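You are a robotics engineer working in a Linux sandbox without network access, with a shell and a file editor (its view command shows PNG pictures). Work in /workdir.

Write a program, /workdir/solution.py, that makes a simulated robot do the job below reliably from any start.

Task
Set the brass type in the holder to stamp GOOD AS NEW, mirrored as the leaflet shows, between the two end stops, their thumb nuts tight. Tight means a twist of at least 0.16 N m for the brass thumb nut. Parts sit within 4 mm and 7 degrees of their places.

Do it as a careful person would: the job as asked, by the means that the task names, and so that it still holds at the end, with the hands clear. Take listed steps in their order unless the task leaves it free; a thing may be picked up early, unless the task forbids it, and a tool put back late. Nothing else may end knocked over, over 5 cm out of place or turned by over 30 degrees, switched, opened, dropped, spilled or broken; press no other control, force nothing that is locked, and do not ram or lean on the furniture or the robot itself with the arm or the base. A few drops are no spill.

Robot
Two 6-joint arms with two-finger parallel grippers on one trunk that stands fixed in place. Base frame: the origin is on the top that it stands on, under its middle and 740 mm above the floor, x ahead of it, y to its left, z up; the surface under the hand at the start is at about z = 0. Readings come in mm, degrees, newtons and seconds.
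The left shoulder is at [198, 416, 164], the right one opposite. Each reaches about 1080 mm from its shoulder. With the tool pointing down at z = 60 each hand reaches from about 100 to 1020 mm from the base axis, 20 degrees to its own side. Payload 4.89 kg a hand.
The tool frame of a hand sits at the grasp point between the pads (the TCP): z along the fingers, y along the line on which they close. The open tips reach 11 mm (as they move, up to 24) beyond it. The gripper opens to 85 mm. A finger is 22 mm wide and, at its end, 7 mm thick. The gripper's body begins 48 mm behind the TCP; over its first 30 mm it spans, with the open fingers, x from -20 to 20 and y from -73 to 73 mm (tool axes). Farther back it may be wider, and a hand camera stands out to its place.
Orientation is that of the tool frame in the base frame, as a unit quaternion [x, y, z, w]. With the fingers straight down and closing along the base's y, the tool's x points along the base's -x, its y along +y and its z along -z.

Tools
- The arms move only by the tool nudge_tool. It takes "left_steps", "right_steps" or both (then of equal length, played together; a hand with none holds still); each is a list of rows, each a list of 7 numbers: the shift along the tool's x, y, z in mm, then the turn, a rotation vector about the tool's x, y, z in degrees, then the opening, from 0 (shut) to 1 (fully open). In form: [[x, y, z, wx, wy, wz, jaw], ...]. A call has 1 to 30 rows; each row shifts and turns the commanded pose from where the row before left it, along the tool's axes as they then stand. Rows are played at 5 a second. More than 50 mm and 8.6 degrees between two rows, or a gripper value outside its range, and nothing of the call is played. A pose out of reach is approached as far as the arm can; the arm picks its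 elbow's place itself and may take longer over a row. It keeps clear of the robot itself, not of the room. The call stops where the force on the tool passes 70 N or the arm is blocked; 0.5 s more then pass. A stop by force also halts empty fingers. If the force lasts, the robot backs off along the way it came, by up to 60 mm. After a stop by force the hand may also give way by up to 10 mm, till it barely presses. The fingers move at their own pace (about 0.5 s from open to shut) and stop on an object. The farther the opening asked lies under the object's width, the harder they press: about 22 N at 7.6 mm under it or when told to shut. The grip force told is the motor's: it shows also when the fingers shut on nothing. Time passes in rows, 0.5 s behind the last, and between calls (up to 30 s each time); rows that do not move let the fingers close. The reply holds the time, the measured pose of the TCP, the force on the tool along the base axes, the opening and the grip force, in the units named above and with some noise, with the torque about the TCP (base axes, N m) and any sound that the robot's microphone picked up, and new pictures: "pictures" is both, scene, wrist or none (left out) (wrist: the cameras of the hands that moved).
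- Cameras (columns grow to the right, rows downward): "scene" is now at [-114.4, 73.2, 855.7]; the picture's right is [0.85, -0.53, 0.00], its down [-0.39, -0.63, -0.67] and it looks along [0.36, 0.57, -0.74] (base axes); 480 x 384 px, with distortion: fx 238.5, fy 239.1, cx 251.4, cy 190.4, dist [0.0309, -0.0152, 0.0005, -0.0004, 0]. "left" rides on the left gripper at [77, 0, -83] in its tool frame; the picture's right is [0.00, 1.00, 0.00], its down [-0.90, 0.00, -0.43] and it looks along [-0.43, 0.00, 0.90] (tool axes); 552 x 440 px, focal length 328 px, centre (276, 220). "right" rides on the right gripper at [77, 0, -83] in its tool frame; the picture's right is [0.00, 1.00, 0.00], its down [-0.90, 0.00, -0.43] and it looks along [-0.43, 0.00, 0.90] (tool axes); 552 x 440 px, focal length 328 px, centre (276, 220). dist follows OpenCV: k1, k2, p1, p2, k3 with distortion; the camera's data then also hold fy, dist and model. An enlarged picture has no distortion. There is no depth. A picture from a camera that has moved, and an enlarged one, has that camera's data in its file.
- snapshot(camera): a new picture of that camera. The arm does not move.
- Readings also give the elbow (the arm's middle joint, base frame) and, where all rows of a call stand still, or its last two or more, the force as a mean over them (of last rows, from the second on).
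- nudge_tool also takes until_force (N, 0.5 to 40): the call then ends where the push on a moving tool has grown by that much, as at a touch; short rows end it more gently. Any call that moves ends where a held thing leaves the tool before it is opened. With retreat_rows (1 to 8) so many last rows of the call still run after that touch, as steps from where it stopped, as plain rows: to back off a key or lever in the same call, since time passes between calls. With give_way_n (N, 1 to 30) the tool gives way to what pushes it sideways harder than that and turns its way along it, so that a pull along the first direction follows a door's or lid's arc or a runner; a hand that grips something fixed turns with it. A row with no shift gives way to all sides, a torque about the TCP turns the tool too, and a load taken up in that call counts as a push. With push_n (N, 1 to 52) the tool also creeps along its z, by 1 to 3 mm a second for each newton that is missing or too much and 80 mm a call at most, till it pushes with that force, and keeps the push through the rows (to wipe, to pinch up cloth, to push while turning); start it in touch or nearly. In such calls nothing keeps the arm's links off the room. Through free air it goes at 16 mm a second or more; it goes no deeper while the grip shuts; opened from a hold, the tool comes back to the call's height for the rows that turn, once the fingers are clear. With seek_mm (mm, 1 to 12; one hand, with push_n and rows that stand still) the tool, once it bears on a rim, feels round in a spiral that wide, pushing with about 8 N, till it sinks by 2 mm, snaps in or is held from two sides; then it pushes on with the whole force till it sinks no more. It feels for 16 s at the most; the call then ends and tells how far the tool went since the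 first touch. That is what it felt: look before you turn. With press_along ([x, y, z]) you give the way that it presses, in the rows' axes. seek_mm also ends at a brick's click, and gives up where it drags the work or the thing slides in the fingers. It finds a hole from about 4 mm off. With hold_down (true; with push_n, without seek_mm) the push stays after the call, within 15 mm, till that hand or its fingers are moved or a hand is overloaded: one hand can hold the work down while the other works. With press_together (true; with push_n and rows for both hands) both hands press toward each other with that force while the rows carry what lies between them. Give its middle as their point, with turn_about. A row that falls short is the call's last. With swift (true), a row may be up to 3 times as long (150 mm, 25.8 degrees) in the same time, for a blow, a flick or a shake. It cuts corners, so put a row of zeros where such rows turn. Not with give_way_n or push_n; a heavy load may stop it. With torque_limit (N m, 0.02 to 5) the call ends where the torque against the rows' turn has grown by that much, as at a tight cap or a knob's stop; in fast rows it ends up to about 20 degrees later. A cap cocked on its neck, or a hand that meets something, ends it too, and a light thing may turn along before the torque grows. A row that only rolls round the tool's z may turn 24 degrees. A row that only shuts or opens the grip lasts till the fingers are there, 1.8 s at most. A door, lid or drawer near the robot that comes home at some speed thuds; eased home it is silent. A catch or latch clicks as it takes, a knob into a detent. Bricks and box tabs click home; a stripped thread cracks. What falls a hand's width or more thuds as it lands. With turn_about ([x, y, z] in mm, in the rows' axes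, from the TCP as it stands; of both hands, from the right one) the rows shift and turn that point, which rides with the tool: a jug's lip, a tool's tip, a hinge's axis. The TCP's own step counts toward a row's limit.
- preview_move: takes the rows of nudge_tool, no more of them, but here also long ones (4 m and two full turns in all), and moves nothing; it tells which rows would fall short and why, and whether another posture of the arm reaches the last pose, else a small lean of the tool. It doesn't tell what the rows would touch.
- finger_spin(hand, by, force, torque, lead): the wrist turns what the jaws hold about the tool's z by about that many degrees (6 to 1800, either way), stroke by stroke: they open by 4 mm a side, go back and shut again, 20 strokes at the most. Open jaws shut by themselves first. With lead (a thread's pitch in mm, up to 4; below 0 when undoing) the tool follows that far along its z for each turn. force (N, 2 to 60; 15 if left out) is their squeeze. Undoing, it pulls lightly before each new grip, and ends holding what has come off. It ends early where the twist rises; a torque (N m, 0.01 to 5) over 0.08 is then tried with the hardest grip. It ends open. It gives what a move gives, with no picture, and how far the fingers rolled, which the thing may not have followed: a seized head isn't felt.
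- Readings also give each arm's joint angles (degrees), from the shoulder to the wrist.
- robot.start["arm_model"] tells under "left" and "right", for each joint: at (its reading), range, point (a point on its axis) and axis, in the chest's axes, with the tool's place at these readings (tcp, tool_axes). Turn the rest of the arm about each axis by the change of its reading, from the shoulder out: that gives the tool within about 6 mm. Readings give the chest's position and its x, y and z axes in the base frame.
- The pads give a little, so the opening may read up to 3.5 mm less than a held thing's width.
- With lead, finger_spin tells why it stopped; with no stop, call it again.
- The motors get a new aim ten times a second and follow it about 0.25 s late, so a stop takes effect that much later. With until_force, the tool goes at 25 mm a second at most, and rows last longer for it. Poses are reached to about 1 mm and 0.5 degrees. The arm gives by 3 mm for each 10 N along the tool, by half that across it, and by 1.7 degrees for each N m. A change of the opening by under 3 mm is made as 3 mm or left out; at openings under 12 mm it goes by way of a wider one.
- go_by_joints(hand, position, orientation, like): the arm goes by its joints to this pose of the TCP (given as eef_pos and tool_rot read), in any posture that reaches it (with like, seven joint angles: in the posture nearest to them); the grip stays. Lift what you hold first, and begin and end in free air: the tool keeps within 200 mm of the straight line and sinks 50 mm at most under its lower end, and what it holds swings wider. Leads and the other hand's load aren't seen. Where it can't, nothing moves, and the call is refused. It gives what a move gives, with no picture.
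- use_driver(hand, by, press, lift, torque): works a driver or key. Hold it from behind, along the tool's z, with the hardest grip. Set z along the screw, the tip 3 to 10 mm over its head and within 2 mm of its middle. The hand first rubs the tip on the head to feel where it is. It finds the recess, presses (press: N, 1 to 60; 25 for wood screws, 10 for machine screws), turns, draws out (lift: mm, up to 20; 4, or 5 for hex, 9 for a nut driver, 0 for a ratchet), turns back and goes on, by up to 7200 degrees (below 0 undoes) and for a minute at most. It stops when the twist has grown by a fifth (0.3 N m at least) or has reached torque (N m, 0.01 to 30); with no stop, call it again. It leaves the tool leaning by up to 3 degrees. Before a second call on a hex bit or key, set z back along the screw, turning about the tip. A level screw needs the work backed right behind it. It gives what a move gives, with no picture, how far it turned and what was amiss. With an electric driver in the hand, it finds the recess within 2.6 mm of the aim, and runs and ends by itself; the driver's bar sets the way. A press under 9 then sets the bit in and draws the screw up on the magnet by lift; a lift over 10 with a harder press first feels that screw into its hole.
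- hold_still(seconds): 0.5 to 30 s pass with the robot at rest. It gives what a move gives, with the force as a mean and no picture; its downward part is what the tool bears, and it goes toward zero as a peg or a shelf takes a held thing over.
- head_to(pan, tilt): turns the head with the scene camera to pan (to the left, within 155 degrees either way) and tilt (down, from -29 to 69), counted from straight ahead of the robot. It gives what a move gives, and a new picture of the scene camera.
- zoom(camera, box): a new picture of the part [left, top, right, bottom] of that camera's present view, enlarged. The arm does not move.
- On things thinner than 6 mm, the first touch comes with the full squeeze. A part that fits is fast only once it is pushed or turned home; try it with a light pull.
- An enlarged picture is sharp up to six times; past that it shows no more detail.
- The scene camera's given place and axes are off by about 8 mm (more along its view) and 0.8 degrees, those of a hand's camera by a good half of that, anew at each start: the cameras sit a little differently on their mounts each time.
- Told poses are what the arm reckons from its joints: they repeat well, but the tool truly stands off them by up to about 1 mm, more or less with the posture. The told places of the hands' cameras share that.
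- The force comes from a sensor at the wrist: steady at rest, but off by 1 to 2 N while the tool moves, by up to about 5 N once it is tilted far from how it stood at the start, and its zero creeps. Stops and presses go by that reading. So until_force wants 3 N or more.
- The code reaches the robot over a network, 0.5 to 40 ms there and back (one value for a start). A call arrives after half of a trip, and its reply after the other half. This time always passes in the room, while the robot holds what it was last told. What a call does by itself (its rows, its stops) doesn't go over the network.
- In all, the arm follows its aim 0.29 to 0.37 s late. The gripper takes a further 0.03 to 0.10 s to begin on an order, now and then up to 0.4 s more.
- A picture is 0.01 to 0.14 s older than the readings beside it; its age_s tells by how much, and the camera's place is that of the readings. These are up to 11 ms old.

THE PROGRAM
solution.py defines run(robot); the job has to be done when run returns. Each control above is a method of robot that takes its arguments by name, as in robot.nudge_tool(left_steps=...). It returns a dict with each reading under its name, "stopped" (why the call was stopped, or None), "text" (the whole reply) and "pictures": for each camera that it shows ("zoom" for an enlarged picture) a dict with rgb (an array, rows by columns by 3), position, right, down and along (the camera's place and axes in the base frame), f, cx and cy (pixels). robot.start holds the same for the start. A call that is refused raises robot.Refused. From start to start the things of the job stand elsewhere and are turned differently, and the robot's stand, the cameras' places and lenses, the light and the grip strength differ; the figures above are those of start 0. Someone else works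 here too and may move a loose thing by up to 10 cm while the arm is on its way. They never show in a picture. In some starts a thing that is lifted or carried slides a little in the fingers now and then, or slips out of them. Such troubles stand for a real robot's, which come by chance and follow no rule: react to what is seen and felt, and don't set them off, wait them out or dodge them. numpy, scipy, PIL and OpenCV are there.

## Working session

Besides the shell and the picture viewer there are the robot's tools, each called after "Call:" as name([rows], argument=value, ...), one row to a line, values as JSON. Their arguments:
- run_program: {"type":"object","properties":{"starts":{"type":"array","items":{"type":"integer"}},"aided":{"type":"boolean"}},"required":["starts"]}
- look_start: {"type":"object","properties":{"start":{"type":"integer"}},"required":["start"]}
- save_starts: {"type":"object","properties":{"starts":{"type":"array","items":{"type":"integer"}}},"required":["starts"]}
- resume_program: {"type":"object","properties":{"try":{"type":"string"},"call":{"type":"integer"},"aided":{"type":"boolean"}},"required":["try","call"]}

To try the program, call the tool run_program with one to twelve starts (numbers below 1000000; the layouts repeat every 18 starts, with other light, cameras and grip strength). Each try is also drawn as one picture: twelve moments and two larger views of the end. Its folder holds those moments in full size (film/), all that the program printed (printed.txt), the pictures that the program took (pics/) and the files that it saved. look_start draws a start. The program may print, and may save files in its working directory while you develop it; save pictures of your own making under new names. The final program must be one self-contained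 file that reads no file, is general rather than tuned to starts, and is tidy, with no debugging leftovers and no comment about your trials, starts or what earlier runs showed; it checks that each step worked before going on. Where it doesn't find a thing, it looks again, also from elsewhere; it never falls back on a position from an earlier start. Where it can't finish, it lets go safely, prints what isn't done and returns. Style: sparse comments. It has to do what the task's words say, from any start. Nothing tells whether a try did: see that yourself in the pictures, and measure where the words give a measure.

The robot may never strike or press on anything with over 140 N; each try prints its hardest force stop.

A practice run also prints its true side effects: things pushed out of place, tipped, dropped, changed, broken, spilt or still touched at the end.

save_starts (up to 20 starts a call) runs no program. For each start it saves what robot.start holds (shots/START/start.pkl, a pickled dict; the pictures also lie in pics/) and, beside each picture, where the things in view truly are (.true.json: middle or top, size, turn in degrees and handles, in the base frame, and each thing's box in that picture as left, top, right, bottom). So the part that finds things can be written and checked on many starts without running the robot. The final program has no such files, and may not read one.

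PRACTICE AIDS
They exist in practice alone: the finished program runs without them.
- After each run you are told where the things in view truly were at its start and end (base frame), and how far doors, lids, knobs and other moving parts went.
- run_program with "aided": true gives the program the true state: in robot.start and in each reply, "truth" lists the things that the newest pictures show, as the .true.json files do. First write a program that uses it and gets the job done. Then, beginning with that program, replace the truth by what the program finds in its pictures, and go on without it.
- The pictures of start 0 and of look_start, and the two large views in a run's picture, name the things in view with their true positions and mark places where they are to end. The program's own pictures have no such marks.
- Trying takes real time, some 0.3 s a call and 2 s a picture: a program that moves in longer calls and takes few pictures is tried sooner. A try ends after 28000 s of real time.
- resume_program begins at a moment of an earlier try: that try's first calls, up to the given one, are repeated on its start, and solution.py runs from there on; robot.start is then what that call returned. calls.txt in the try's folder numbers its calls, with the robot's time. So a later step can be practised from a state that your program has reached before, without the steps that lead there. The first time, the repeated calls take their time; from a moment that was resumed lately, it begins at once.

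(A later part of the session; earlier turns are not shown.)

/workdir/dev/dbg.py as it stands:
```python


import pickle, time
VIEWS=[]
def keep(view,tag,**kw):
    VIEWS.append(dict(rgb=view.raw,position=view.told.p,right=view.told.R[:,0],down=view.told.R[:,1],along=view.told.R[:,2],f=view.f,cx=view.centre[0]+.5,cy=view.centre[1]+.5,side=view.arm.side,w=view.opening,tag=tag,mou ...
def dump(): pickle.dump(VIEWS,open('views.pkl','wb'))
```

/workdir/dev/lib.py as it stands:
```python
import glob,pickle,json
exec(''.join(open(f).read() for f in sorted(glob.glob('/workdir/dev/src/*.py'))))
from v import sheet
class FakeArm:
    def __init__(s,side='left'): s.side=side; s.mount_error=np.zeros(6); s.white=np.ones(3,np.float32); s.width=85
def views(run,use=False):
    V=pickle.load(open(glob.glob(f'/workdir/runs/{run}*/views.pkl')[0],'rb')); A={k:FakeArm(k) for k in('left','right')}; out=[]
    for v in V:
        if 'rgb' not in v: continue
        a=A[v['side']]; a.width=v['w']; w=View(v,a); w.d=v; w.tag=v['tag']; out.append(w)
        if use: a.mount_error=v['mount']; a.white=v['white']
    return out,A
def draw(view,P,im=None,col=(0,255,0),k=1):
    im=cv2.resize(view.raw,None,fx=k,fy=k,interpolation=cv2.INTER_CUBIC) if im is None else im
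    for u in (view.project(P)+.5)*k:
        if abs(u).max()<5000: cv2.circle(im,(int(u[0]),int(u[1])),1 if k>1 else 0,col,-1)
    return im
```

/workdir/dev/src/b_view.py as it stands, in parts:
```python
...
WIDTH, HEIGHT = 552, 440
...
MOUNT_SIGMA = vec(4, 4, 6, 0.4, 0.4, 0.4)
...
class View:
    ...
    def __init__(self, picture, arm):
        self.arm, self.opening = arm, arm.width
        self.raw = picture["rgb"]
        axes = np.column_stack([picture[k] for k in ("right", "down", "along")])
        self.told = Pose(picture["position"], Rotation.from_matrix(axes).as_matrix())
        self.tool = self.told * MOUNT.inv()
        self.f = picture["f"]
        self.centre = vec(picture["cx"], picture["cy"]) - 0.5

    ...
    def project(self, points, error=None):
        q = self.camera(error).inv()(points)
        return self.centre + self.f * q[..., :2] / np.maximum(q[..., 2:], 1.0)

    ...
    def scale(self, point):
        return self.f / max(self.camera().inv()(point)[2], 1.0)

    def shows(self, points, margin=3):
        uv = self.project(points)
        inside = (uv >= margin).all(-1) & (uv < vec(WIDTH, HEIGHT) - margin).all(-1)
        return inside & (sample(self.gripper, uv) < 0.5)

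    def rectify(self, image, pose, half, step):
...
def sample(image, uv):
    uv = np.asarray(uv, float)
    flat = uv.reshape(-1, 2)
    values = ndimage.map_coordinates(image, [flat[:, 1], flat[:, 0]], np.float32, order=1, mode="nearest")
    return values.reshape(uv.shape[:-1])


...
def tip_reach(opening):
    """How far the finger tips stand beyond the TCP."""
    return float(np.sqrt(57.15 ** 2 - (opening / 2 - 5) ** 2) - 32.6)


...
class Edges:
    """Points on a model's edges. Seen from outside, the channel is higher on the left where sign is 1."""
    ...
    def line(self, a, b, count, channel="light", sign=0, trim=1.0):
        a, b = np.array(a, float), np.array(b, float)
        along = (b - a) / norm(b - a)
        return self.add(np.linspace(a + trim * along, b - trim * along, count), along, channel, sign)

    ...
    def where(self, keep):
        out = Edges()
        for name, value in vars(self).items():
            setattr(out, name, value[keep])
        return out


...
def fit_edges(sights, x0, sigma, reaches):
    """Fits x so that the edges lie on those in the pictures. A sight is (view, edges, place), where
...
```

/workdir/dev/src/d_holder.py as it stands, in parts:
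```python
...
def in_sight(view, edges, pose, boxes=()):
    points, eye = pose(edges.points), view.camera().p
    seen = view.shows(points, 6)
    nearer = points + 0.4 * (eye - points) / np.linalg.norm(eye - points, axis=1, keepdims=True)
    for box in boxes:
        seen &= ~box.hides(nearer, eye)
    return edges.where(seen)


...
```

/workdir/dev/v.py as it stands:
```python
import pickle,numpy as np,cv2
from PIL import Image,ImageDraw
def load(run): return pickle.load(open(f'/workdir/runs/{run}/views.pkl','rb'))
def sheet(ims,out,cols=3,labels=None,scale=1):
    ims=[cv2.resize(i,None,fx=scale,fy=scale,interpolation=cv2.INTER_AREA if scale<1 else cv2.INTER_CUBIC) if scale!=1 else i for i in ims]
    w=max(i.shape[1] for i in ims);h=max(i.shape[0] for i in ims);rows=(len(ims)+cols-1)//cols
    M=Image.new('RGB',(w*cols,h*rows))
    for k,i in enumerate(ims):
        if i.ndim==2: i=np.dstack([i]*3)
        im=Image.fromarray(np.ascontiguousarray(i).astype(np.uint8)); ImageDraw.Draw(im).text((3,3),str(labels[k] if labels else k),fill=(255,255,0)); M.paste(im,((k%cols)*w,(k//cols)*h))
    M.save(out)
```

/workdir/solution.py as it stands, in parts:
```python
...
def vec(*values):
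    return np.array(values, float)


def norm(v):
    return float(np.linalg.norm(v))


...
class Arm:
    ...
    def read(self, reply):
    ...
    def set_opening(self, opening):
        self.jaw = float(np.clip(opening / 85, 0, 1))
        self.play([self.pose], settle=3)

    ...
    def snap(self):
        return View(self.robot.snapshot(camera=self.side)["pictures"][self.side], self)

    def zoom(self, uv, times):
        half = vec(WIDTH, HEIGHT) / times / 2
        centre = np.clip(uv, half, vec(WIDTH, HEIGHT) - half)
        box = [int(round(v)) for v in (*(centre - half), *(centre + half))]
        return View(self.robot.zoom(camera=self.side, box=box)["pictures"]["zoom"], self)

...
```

```bash
cd /workdir/dev
cat > src/e_calib.py <<'E'


# ---------------------------------------------------------------- camera calibration


def pad_edges(opening):
    y, tip = opening / 2 + 0.07, tip_reach(opening) + (0.55 if opening > 60 else 0)
    top = tip - 37.4
    edges = Edges()
    for s in (-1, 1):
        edges.line([11, s * (y + 6.6), top], [11, s * (y + 6.6), tip - 3], 14)
        edges.line([11, s * (y + 1.55), top], [11, s * (y + 1.55), tip - 3], 14, sign=-s)
        edges.line([11, s * (y + 1.55), top], [11, s * (y + 6.6), top], 6, sign=s, trim=0.7)
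        edges.line([-11, s * y, top], [-11, s * y, tip - 4], 14, sign=s)
        edges.line([-7, s * y, tip], [7, s * y, tip], 8, sign=s)
        edges.line([10, s * (y + 0.5), tip - 2], [10, s * (y + 6.6), tip - 2], 6, sign=s)
        edges.line([-11, s * y, top], [-11, s * (y + 2), top], 3, sign=-s, trim=0.5)
    return edges


def edge_score(view, edges, pose, shifts, blur):
    """How well the edges lie on those in the picture, for each shift of the pose."""
    points = pose(edges.points)
    along = view.project(pose(edges.points + 0.1 * edges.tangents)) - view.project(points)
    along /= np.linalg.norm(along, axis=1, keepdims=True) + 1e-9
    width = max(blur * view.scale(points.mean(0)), 1.0)
    across = width * np.column_stack([along[:, 1], -along[:, 0]])
    uv = view.project(points + shifts[:, None])
    score = np.zeros(len(shifts))
    for channel in set(edges.channels):
        rows = edges.channels == channel
        image = view.blurred(channel, round(width / 2, 1))
        slope = sample(image, uv[:, rows] + across[rows]) - sample(image, uv[:, rows] - across[rows])
        score += np.tanh(np.where(edges.signs[rows] == 0, abs(slope), slope * edges.signs[rows]) / 0.25).sum(1)
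    return score / max(len(points), 1)


def grid(*axes):
    return np.stack(np.meshgrid(*axes, indexing="ij"), -1).reshape(-1, len(axes))


def balance_white(view):
    """Gains that make the bench's top a mid grey."""
    pixels = cv2.blur(view.raw.astype(np.float32), (5, 5))[:280:4, ::4].reshape(-1, 3) + 1
    pixels = pixels[pixels.min(1) > np.percentile(pixels.min(1), 50)]
    view.arm.white = (170 / np.median(pixels, 0)).astype(np.float32)


def calibrate(arm):
    """Finds how the camera sits on its mount from the edges of the finger pads. Says whether they matched."""
    arm.mount_error = np.zeros(6)
    arm.set_opening(85)
    balance_white(arm.snap())
    views = [arm.zoom([u, 345], 2.2) for u in (120, WIDTH - 120)]
    arm.set_opening(30)
    views.append(arm.zoom([WIDTH / 2, 330], 1.8))
    arm.mount_error, share = fit_mount(views)
    return share > 0.6


def fit_mount(views):
    near = views[-1]
    shifts = grid(np.arange(-14, 14.1, 1.4), np.arange(-14, 14.1, 1.4), np.arange(-24, 24.1, 3))
    score = edge_score(near, pad_edges(near.opening), near.tool, -shifts @ near.told.R.T, 1.2)
    first = np.r_[shifts[score.argmax()], 0, 0, 0]
    sights = [(v, pad_edges(v.opening).where(v.inside(v.tool(pad_edges(v.opening).points), first)),
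               lambda x, v=v: (v.tool, x)) for v in views]
    x, _ = fit_edges(sights[-1:], first, MOUNT_SIGMA, (1.5, 1.2, 1))
    return fit_edges(sights, np.r_[x[:3], 0, 0, 0], MOUNT_SIGMA, (1.5, 1.2, 1, 0.7, 0.5, 0.4))
E
python3 - <<'E'
s=open('src/b_view.py').read()
s=s.replace('''    def shows(self, points, margin=3):
        uv = self.project(points)
        inside = (uv >= margin).all(-1) & (uv < vec(WIDTH, HEIGHT) - margin).all(-1)
        return inside & (sample(self.gripper, uv) < 0.5)
''','''    def inside(self, points, error=None, margin=5):
        uv = self.project(points, error)
        return (uv >= margin).all(-1) & (uv < vec(WIDTH, HEIGHT) - margin).all(-1)

    def shows(self, points):
        return self.inside(points) & (sample(self.gripper, self.project(points)) < 0.5)

    def blurred(self, channel, sigma):
        if (channel, sigma) not in self.blurs:
            self.blurs[channel, sigma] = cv2.GaussianBlur(getattr(self, channel), (0, 0), sigma)
        return self.blurs[channel, sigma]
''').replace('''        self.f = picture["f"]
''','''        self.f, self.blurs = picture["f"], {}
''')
open('src/b_view.py','w').write(s)
s=open('src/d_holder.py').read().replace('view.shows(points, 6)','view.shows(points)'); open('src/d_holder.py','w').write(s)
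E
cat > t4.py <<'E'
from lib import *
import time
ALL=[]
for r in ('008_start5','008_start2','008_start8'):
    V,A=views(r)
    for s in A:
        F=[v for v in V if v.tag in('fing','fing30') and v.arm.side==s]; balance_white(F[0])
        t=time.time(); e,sh=fit_mount(F[1:]); A[s].mount_error=e; print(r,s,e.round(2),round(sh,2),A[s].white.round(2),round(time.time()-t,2))
        v=F[-1]; E=pad_edges(v.opening)
    ALL.append(V)
    pickle.dump({s:(A[s].mount_error,A[s].white) for s in A},open(f'cal_{r}.pkl','wb'))
# sign check
v=F[-1]; P=v.tool(E.points); uv=v.project(P); al=v.project(v.tool(E.points+.1*E.tangents))-uv; al/=np.linalg.norm(al,axis=1)[:,None]; n=np.c_[al[:,1],-al[:,0]]
print(np.round((sample(v.light,uv+2*n)-sample(v.light,uv-2*n))*E.signs,1)[::3])
out=[]
for V in ALL:
    v=[v for v in V if v.tag=='board'][0]; w=[v for v in V if v.tag=='find'][0]
    for u in (v,w): out+=[np.clip(u.rgb,0,255)[:330],np.clip(u.yellow*300,0,255)[:330]]
sheet(out,'m1.png',4,scale=.85)
E
python3 t4.py
```

```text
008_start5 left [-2.87 -1.19  9.19 -0.1  -0.15 -0.03] 1.0 [1.06 1.03 1.02] 0.56
008_start5 right [ 2.67  0.47 11.35 -0.28 -0.11 -0.34] 1.0 [1.27 1.27 1.26] 0.41
008_start2 left [-0.53  5.73  3.22  0.32  0.14  0.25] 1.0 [1.13 1.17 1.24] 0.28
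008_start2 right [-0.76 -2.46 -6.68 -0.13 -0.22 -0.28] 0.98 [1.26 1.29 1.37] 0.27
008_start8 left [-0.25 -2.36  6.23  0.18 -0.02  0.11] 0.99 [0.97 0.96 0.98] 0.29
008_start8 right [-1.42 -0.56 -8.57  0.12 -0.26 -0.04] 0.98 [1.07 1.08 1.11] 0.29
[-0.  -0.  -0.  -0.   0.   0.6  0.6  0.6  0.6  0.7  0.9  1.1  0.7  0.8
  0.7  0.6  0.7  0.7  0.7  0.6  0.6  1.3  0.   0.   0.  -0.  -0.   0.6
  0.6  0.6  0.6  0.2  0.3  0.9  0.7  0.7  0.6  0.6  0.6  0.6  0.7  0.6
  0.6  1.4]
```

View /workdir/dev/m1.png

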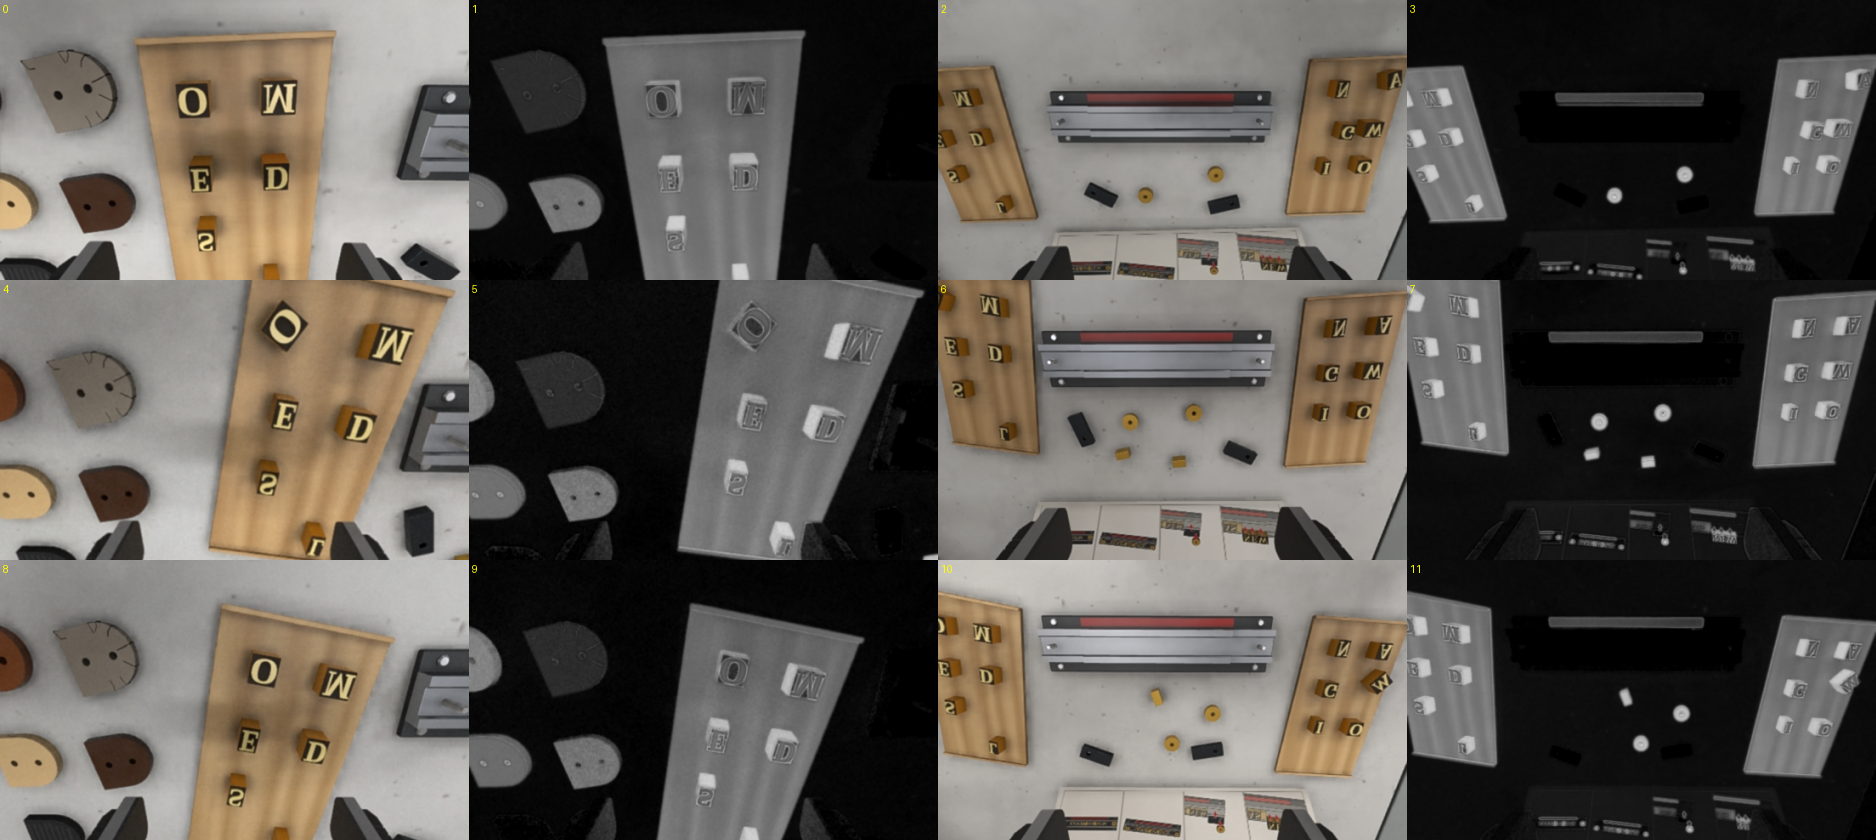

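```bash
cd /workdir; ls; ls dev dev/src runs
```

```text
dev
pics
runs
shots
solution.py
start0
dev:
ba0.py
cal.py
cal_008_start2.pkl
cal_008_start5.pkl
cal_008_start8.pkl
dbg.py
fing.py
fing2.py
geo.py
lib.py
m1.png
m2.png
mont.py
src
t1.py
t2.py
t3.py
t4.py
v.py
x0.py
x1.py

dev/src:
a_base.py
b_view.py
c_arm.py
d_holder.py
e_calib.py

runs:
002_start5
003_start5
004_start5
005_start0
006_start5
007_start14
008_start2
008_start5
008_start8
```

```bash
cd /workdir/dev; cat src/a_base.py src/b_view.py
```

```text
"""Sets mirrored brass type in the holder, between two end stops held by thumb nuts."""
import base64
import itertools
import zlib
from functools import cached_property

import cv2
import numpy as np
from scipy import ndimage
from scipy.spatial.transform import Rotation

UP = np.array([0.0, 0.0, 1.0])


def vec(*values):
    return np.array(values, float)


def norm(v):
    return float(np.linalg.norm(v))


def wrap(angle, period=360):
    return (angle + period / 2) % period - period / 2


def turn(rotvec):
    return cv2.Rodrigues(np.radians(np.asarray(rotvec, float)))[0]


def rz(angle):
    return turn([0, 0, angle])


def heading(v):
    return float(np.degrees(np.arctan2(v[1], v[0])))


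def angle_between(a, b):
    return float(np.degrees(np.arccos(np.clip(np.dot(a, b) / norm(a) / norm(b), -1, 1))))


class Pose:
    def __init__(self, p=(0, 0, 0), R=None):
        self.p = np.array(p, float)
        self.R = np.eye(3) if R is None else np.array(R, float)

    def __call__(self, points):
        return np.asarray(points, float) @ self.R.T + self.p

    def __mul__(self, other):
        return Pose(self(other.p), self.R @ other.R)

    def inv(self):
        return Pose(-self.R.T @ self.p, self.R.T)

    def shifted(self, by):
        return Pose(self.p + by, self.R)

    def at_height(self, z):
        return Pose([self.p[0], self.p[1], z], self.R)

    @property
    def yaw(self):
        return heading(self.R[:, 1]) - 90


def tool_axes(yaw, tilt=0.0):
    """Fingers down, camera side towards yaw; a positive tilt lifts the camera side."""
    return rz(yaw) @ np.diag([1.0, -1.0, -1.0]) @ turn([0, tilt, 0])


def yaw_tilt(R):
    yaw = heading(R[:, 1]) + 90
    level = tool_axes(yaw).T @ R
    return yaw, float(np.degrees(np.arctan2(level[0, 2], level[2, 2])))


class Failed(Exception):
    """A step did not work."""


# ---------------------------------------------------------------- pictures

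WIDTH, HEIGHT = 552, 440
MOUNT = Pose([77, 0, -83], np.column_stack([[0, 1, 0], [-0.9028, 0, -0.4301], [-0.4301, 0, 0.9028]]))
MOUNT_SIGMA = vec(4, 4, 6, 0.4, 0.4, 0.4)


def small_move(x):
    return Pose(x[:3], turn(x[3:6]))


class View:
    """A picture of a hand camera, with the arm's correction for that camera's mount."""

    def __init__(self, picture, arm):
        self.arm, self.opening = arm, arm.width
        self.raw = picture["rgb"]
        axes = np.column_stack([picture[k] for k in ("right", "down", "along")])
        self.told = Pose(picture["position"], Rotation.from_matrix(axes).as_matrix())
        self.tool = self.told * MOUNT.inv()
        self.f, self.blurs = picture["f"], {}
        self.centre = vec(picture["cx"], picture["cy"]) - 0.5

    def camera(self, error=None):
        return self.told * small_move(self.arm.mount_error if error is None else error)

    def project(self, points, error=None):
        q = self.camera(error).inv()(points)
        return self.centre + self.f * q[..., :2] / np.maximum(q[..., 2:], 1.0)

    def on_plane(self, uv, z):
        cam = self.camera()
        xy = (np.asarray(uv, float) - self.centre) / self.f
        rays = np.concatenate([xy, np.ones_like(xy[..., :1])], -1) @ cam.R.T
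        return cam.p + rays * (z - cam.p[2]) / np.minimum(rays[..., 2:], -1e-3)

    def scale(self, point):
        return self.f / max(self.camera().inv()(point)[2], 1.0)

    def inside(self, points, error=None, margin=5):
        uv = self.project(points, error)
        return (uv >= margin).all(-1) & (uv < vec(WIDTH, HEIGHT) - margin).all(-1)

    def shows(self, points):
        return self.inside(points) & (sample(self.gripper, self.project(points)) < 0.5)

    def blurred(self, channel, sigma):
        if (channel, sigma) not in self.blurs:
            self.blurs[channel, sigma] = cv2.GaussianBlur(getattr(self, channel), (0, 0), sigma)
        return self.blurs[channel, sigma]

    def rectify(self, image, pose, half, step):
        """The image laid on the x-y plane of pose; rows run along x, columns along y."""
        n = np.round(np.broadcast_to(half, 2) / step).astype(int)
        cam = self.camera().inv() * pose
        K = np.array([[self.f, 0, self.centre[0]], [0, self.f, self.centre[1]], [0, 0, 1]])
        H = K @ np.column_stack([cam.R[:, 1] * step, cam.R[:, 0] * step, cam([*(-n * step), 0])])
        return cv2.warpPerspective(image, H, (2 * n[1] + 1, 2 * n[0] + 1),
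                                   flags=cv2.INTER_LINEAR | cv2.WARP_INVERSE_MAP)

    @property
    def rgb(self):
        return cv2.GaussianBlur(self.raw.astype(np.float32), (0, 0), 0.7) * self.arm.white

    @cached_property
    def light(self):
        return np.log(self.rgb.mean(2) + 12)

    @cached_property
    def red(self):
        r, g, b = cv2.split(self.rgb)
        return (r - np.maximum(g, b)) / (r + 25)

    @cached_property
    def yellow(self):
        r, g, b = cv2.split(self.rgb)
        return (np.minimum(r, 1.45 * g) - b) / (r + 15)

    @cached_property
    def gripper(self):
        mask = np.zeros((HEIGHT, WIDTH), np.uint8)
        for box in finger_boxes(self.opening):
            cv2.fillConvexPoly(mask, outline(self.project(self.tool(box.corners(1.0)))), 1)
        return mask


def outline(uv):
    return cv2.convexHull(np.round(np.clip(uv, -9000, 9000)).astype(np.int32))


def sample(image, uv):
    uv = np.asarray(uv, float)
    flat = uv.reshape(-1, 2)
    values = ndimage.map_coordinates(image, [flat[:, 1], flat[:, 0]], np.float32, order=1, mode="nearest")
    return values.reshape(uv.shape[:-1])


def blobs(mask, least):
    count, labels, stats, _ = cv2.connectedComponentsWithStats(mask.astype(np.uint8))
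    for i in range(1, count):
        if stats[i, cv2.CC_STAT_AREA] >= least:
            x, y, w, h = stats[i, :4]
            yield np.argwhere(labels[y:y + h, x:x + w] == i)[:, ::-1] + vec(x, y)


class Box:
    def __init__(self, pose, size):
        self.pose, self.half = pose, np.array(size, float) / 2

    @classmethod
    def between(cls, low, high, frame=Pose()):
        low, high = np.array(low, float), np.array(high, float)
        return cls(frame * Pose((low + high) / 2), abs(high - low))

    def corners(self, grow=0.0):
        return self.pose(np.array(list(itertools.product((-1, 1), repeat=3))) * (self.half + grow))

    def distance(self, points):
        d = abs(self.pose.inv()(points)) - self.half
        return np.linalg.norm(np.maximum(d, 0), axis=-1) + np.minimum(d.max(-1), 0)

    def hides(self, points, eye):
        inv = self.pose.inv()
        start = inv(points)
        ray = inv(eye) - start
        ray = np.where(abs(ray) < 1e-9, 1e-9, ray)
        a, b = (-self.half - start) / ray, (self.half - start) / ray
        return np.maximum(np.minimum(a, b).max(-1), 0) < np.minimum(np.maximum(a, b).min(-1), 1)

    def skin(self, step):
        grid = [np.linspace(-h, h, int(2 * h / step) + 2) for h in self.half]
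        points = np.stack(np.meshgrid(*grid), -1).reshape(-1, 3)
        return self.pose(points[(abs(points) >= self.half - 1e-6).any(1)])


def tip_reach(opening):
    """How far the finger tips stand beyond the TCP."""
    return float(np.sqrt(57.15 ** 2 - (opening / 2 - 5) ** 2) - 32.6)


def finger_boxes(opening):
    y, z = opening / 2, tip_reach(opening)
    boxes = []
    for s in (-1, 1):
        boxes += [Box.between([-11, s * y, z - 38], [11, s * (y + 7), z]),
                  Box.between([-8, s * (y + 7), z - 38], [8, s * (y + 13), z - 8]),
                  Box.between([-18, s * y, z - 66], [18, s * (y + 30), z - 40])]
    return boxes


def gripper_boxes(opening):
    return finger_boxes(opening) + [Box.between([-20, -73, -78], [20, 73, -48]),
                                    Box.between([-42, -45, -190], [42, 45, -78]),
                                    Box.between([40, -22, -125], [100, 22, -72])]


class Edges:
    """Points on a model's edges. Seen from outside, the channel is higher on the left where sign is 1."""

    def __init__(self):
        self.points, self.tangents = np.zeros((0, 3)), np.zeros((0, 3))
        self.signs, self.channels = np.zeros(0), np.zeros(0, "U8")

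    def add(self, points, tangents, channel, sign):
        self.points = np.vstack([self.points, points])
        self.tangents = np.vstack([self.tangents, np.broadcast_to(tangents, points.shape)])
        self.signs = np.append(self.signs, [sign] * len(points))
        self.channels = np.append(self.channels, [channel] * len(points))
        return self

    def line(self, a, b, count, channel="light", sign=0, trim=1.0):
        a, b = np.array(a, float), np.array(b, float)
        along = (b - a) / norm(b - a)
        return self.add(np.linspace(a + trim * along, b - trim * along, count), along, channel, sign)

    def circle(self, centre, radius, count, channel="light", sign=0):
        a = np.arange(count) * 2 * np.pi / count
        ring = np.column_stack([np.cos(a), np.sin(a), 0 * a])
        return self.add(np.array(centre) + radius * ring, np.cross(UP, ring), channel, sign)

    def where(self, keep):
        out = Edges()
        for name, value in vars(self).items():
            setattr(out, name, value[keep])
        return out


def find_edges(view, edges, pose, error, reach):
    """The image edge nearest to each model point: which were found, where, and their normals."""
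    points = pose(edges.points)
    uv = view.project(points, error)
    along = view.project(pose(edges.points + 0.1 * edges.tangents), error) - uv
    along /= np.linalg.norm(along, axis=1, keepdims=True) + 1e-9
    normal = np.column_stack([along[:, 1], -along[:, 0]])
    scale = view.scale(points.mean(0))
    span = int(max(reach * scale, 1.5) * 2) + 2
    s = np.arange(-span, span + 1) / 2
    across = uv[:, None, None] + s[:, None, None] * normal[:, None, None] + vec(-2, 0, 2)[:, None] * along[:, None, None]
    profile = np.zeros(across.shape[:2])
    for channel in set(edges.channels):
        rows = edges.channels == channel
        profile[rows] = sample(getattr(view, channel), across[rows]).mean(2)
    slope = profile[:, 4:] - profile[:, :-4]
    slope = np.where(edges.signs[:, None] == 0, abs(slope), slope * edges.signs[:, None])
    best = (slope * (1 - 0.5 * (s[2:-2] / s[-1]) ** 2)).argmax(1)
    inner = np.clip(best, 1, slope.shape[1] - 2)
    a, b, c = (slope[np.arange(len(uv)), inner + k] for k in (-1, 0, 1))
    offset = s[inner + 2] + 0.25 * np.clip((a - c) / np.minimum(a - 2 * b + c, -1e-6), -2, 2)
    found = (best == inner) & (b > 0.04) & (uv > 4).all(1) & (uv < vec(WIDTH, HEIGHT) - 4).all(1)
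    return found, uv + offset[:, None] * normal, normal, scale


def fit_edges(sights, x0, sigma, reaches):
    """Fits x so that the edges lie on those in the pictures. A sight is (view, edges, place), where
    place(x) gives the model's pose and the mount's error. Returns x and the share of edges that match."""
    x0, sigma = np.array(x0, float), np.array(sigma, float)
    x = x0.copy()
    sights = [s for s in sights if len(s[1].points)]
    if not sights:
        return x, 0.0
    for reach in reaches:
        hits = [find_edges(view, edges, *place(x), reach) for view, edges, place in sights]

        def misses(x):
            out = []
            for (view, edges, place), (found, uv, normal, scale) in zip(sights, hits):
                pose, error = place(x)
                miss = (view.project(pose(edges.points[found]), error) - uv[found]) * normal[found]
                out.append(miss.sum(1) / scale)
            return np.concatenate(out)

        r = misses(x)
        J = np.column_stack([(misses(x + 0.01 * e) - r) / 0.01 for e in np.eye(len(x))])
        step = np.zeros(len(x))
        for width in (reach, reach / 2, reach / 3, reach / 4, reach / 4):
            w = 1 / (1 + ((r + J @ step) / width) ** 2) ** 2 / 0.3 ** 2
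            step = -np.linalg.solve((J.T * w) @ J + np.diag(sigma ** -2), (J.T * w) @ r + (x - x0) * sigma ** -2)
        x += step
    return x, float((abs(misses(x)) < 0.35).sum() / sum(len(s[1].points) for s in sights))
```

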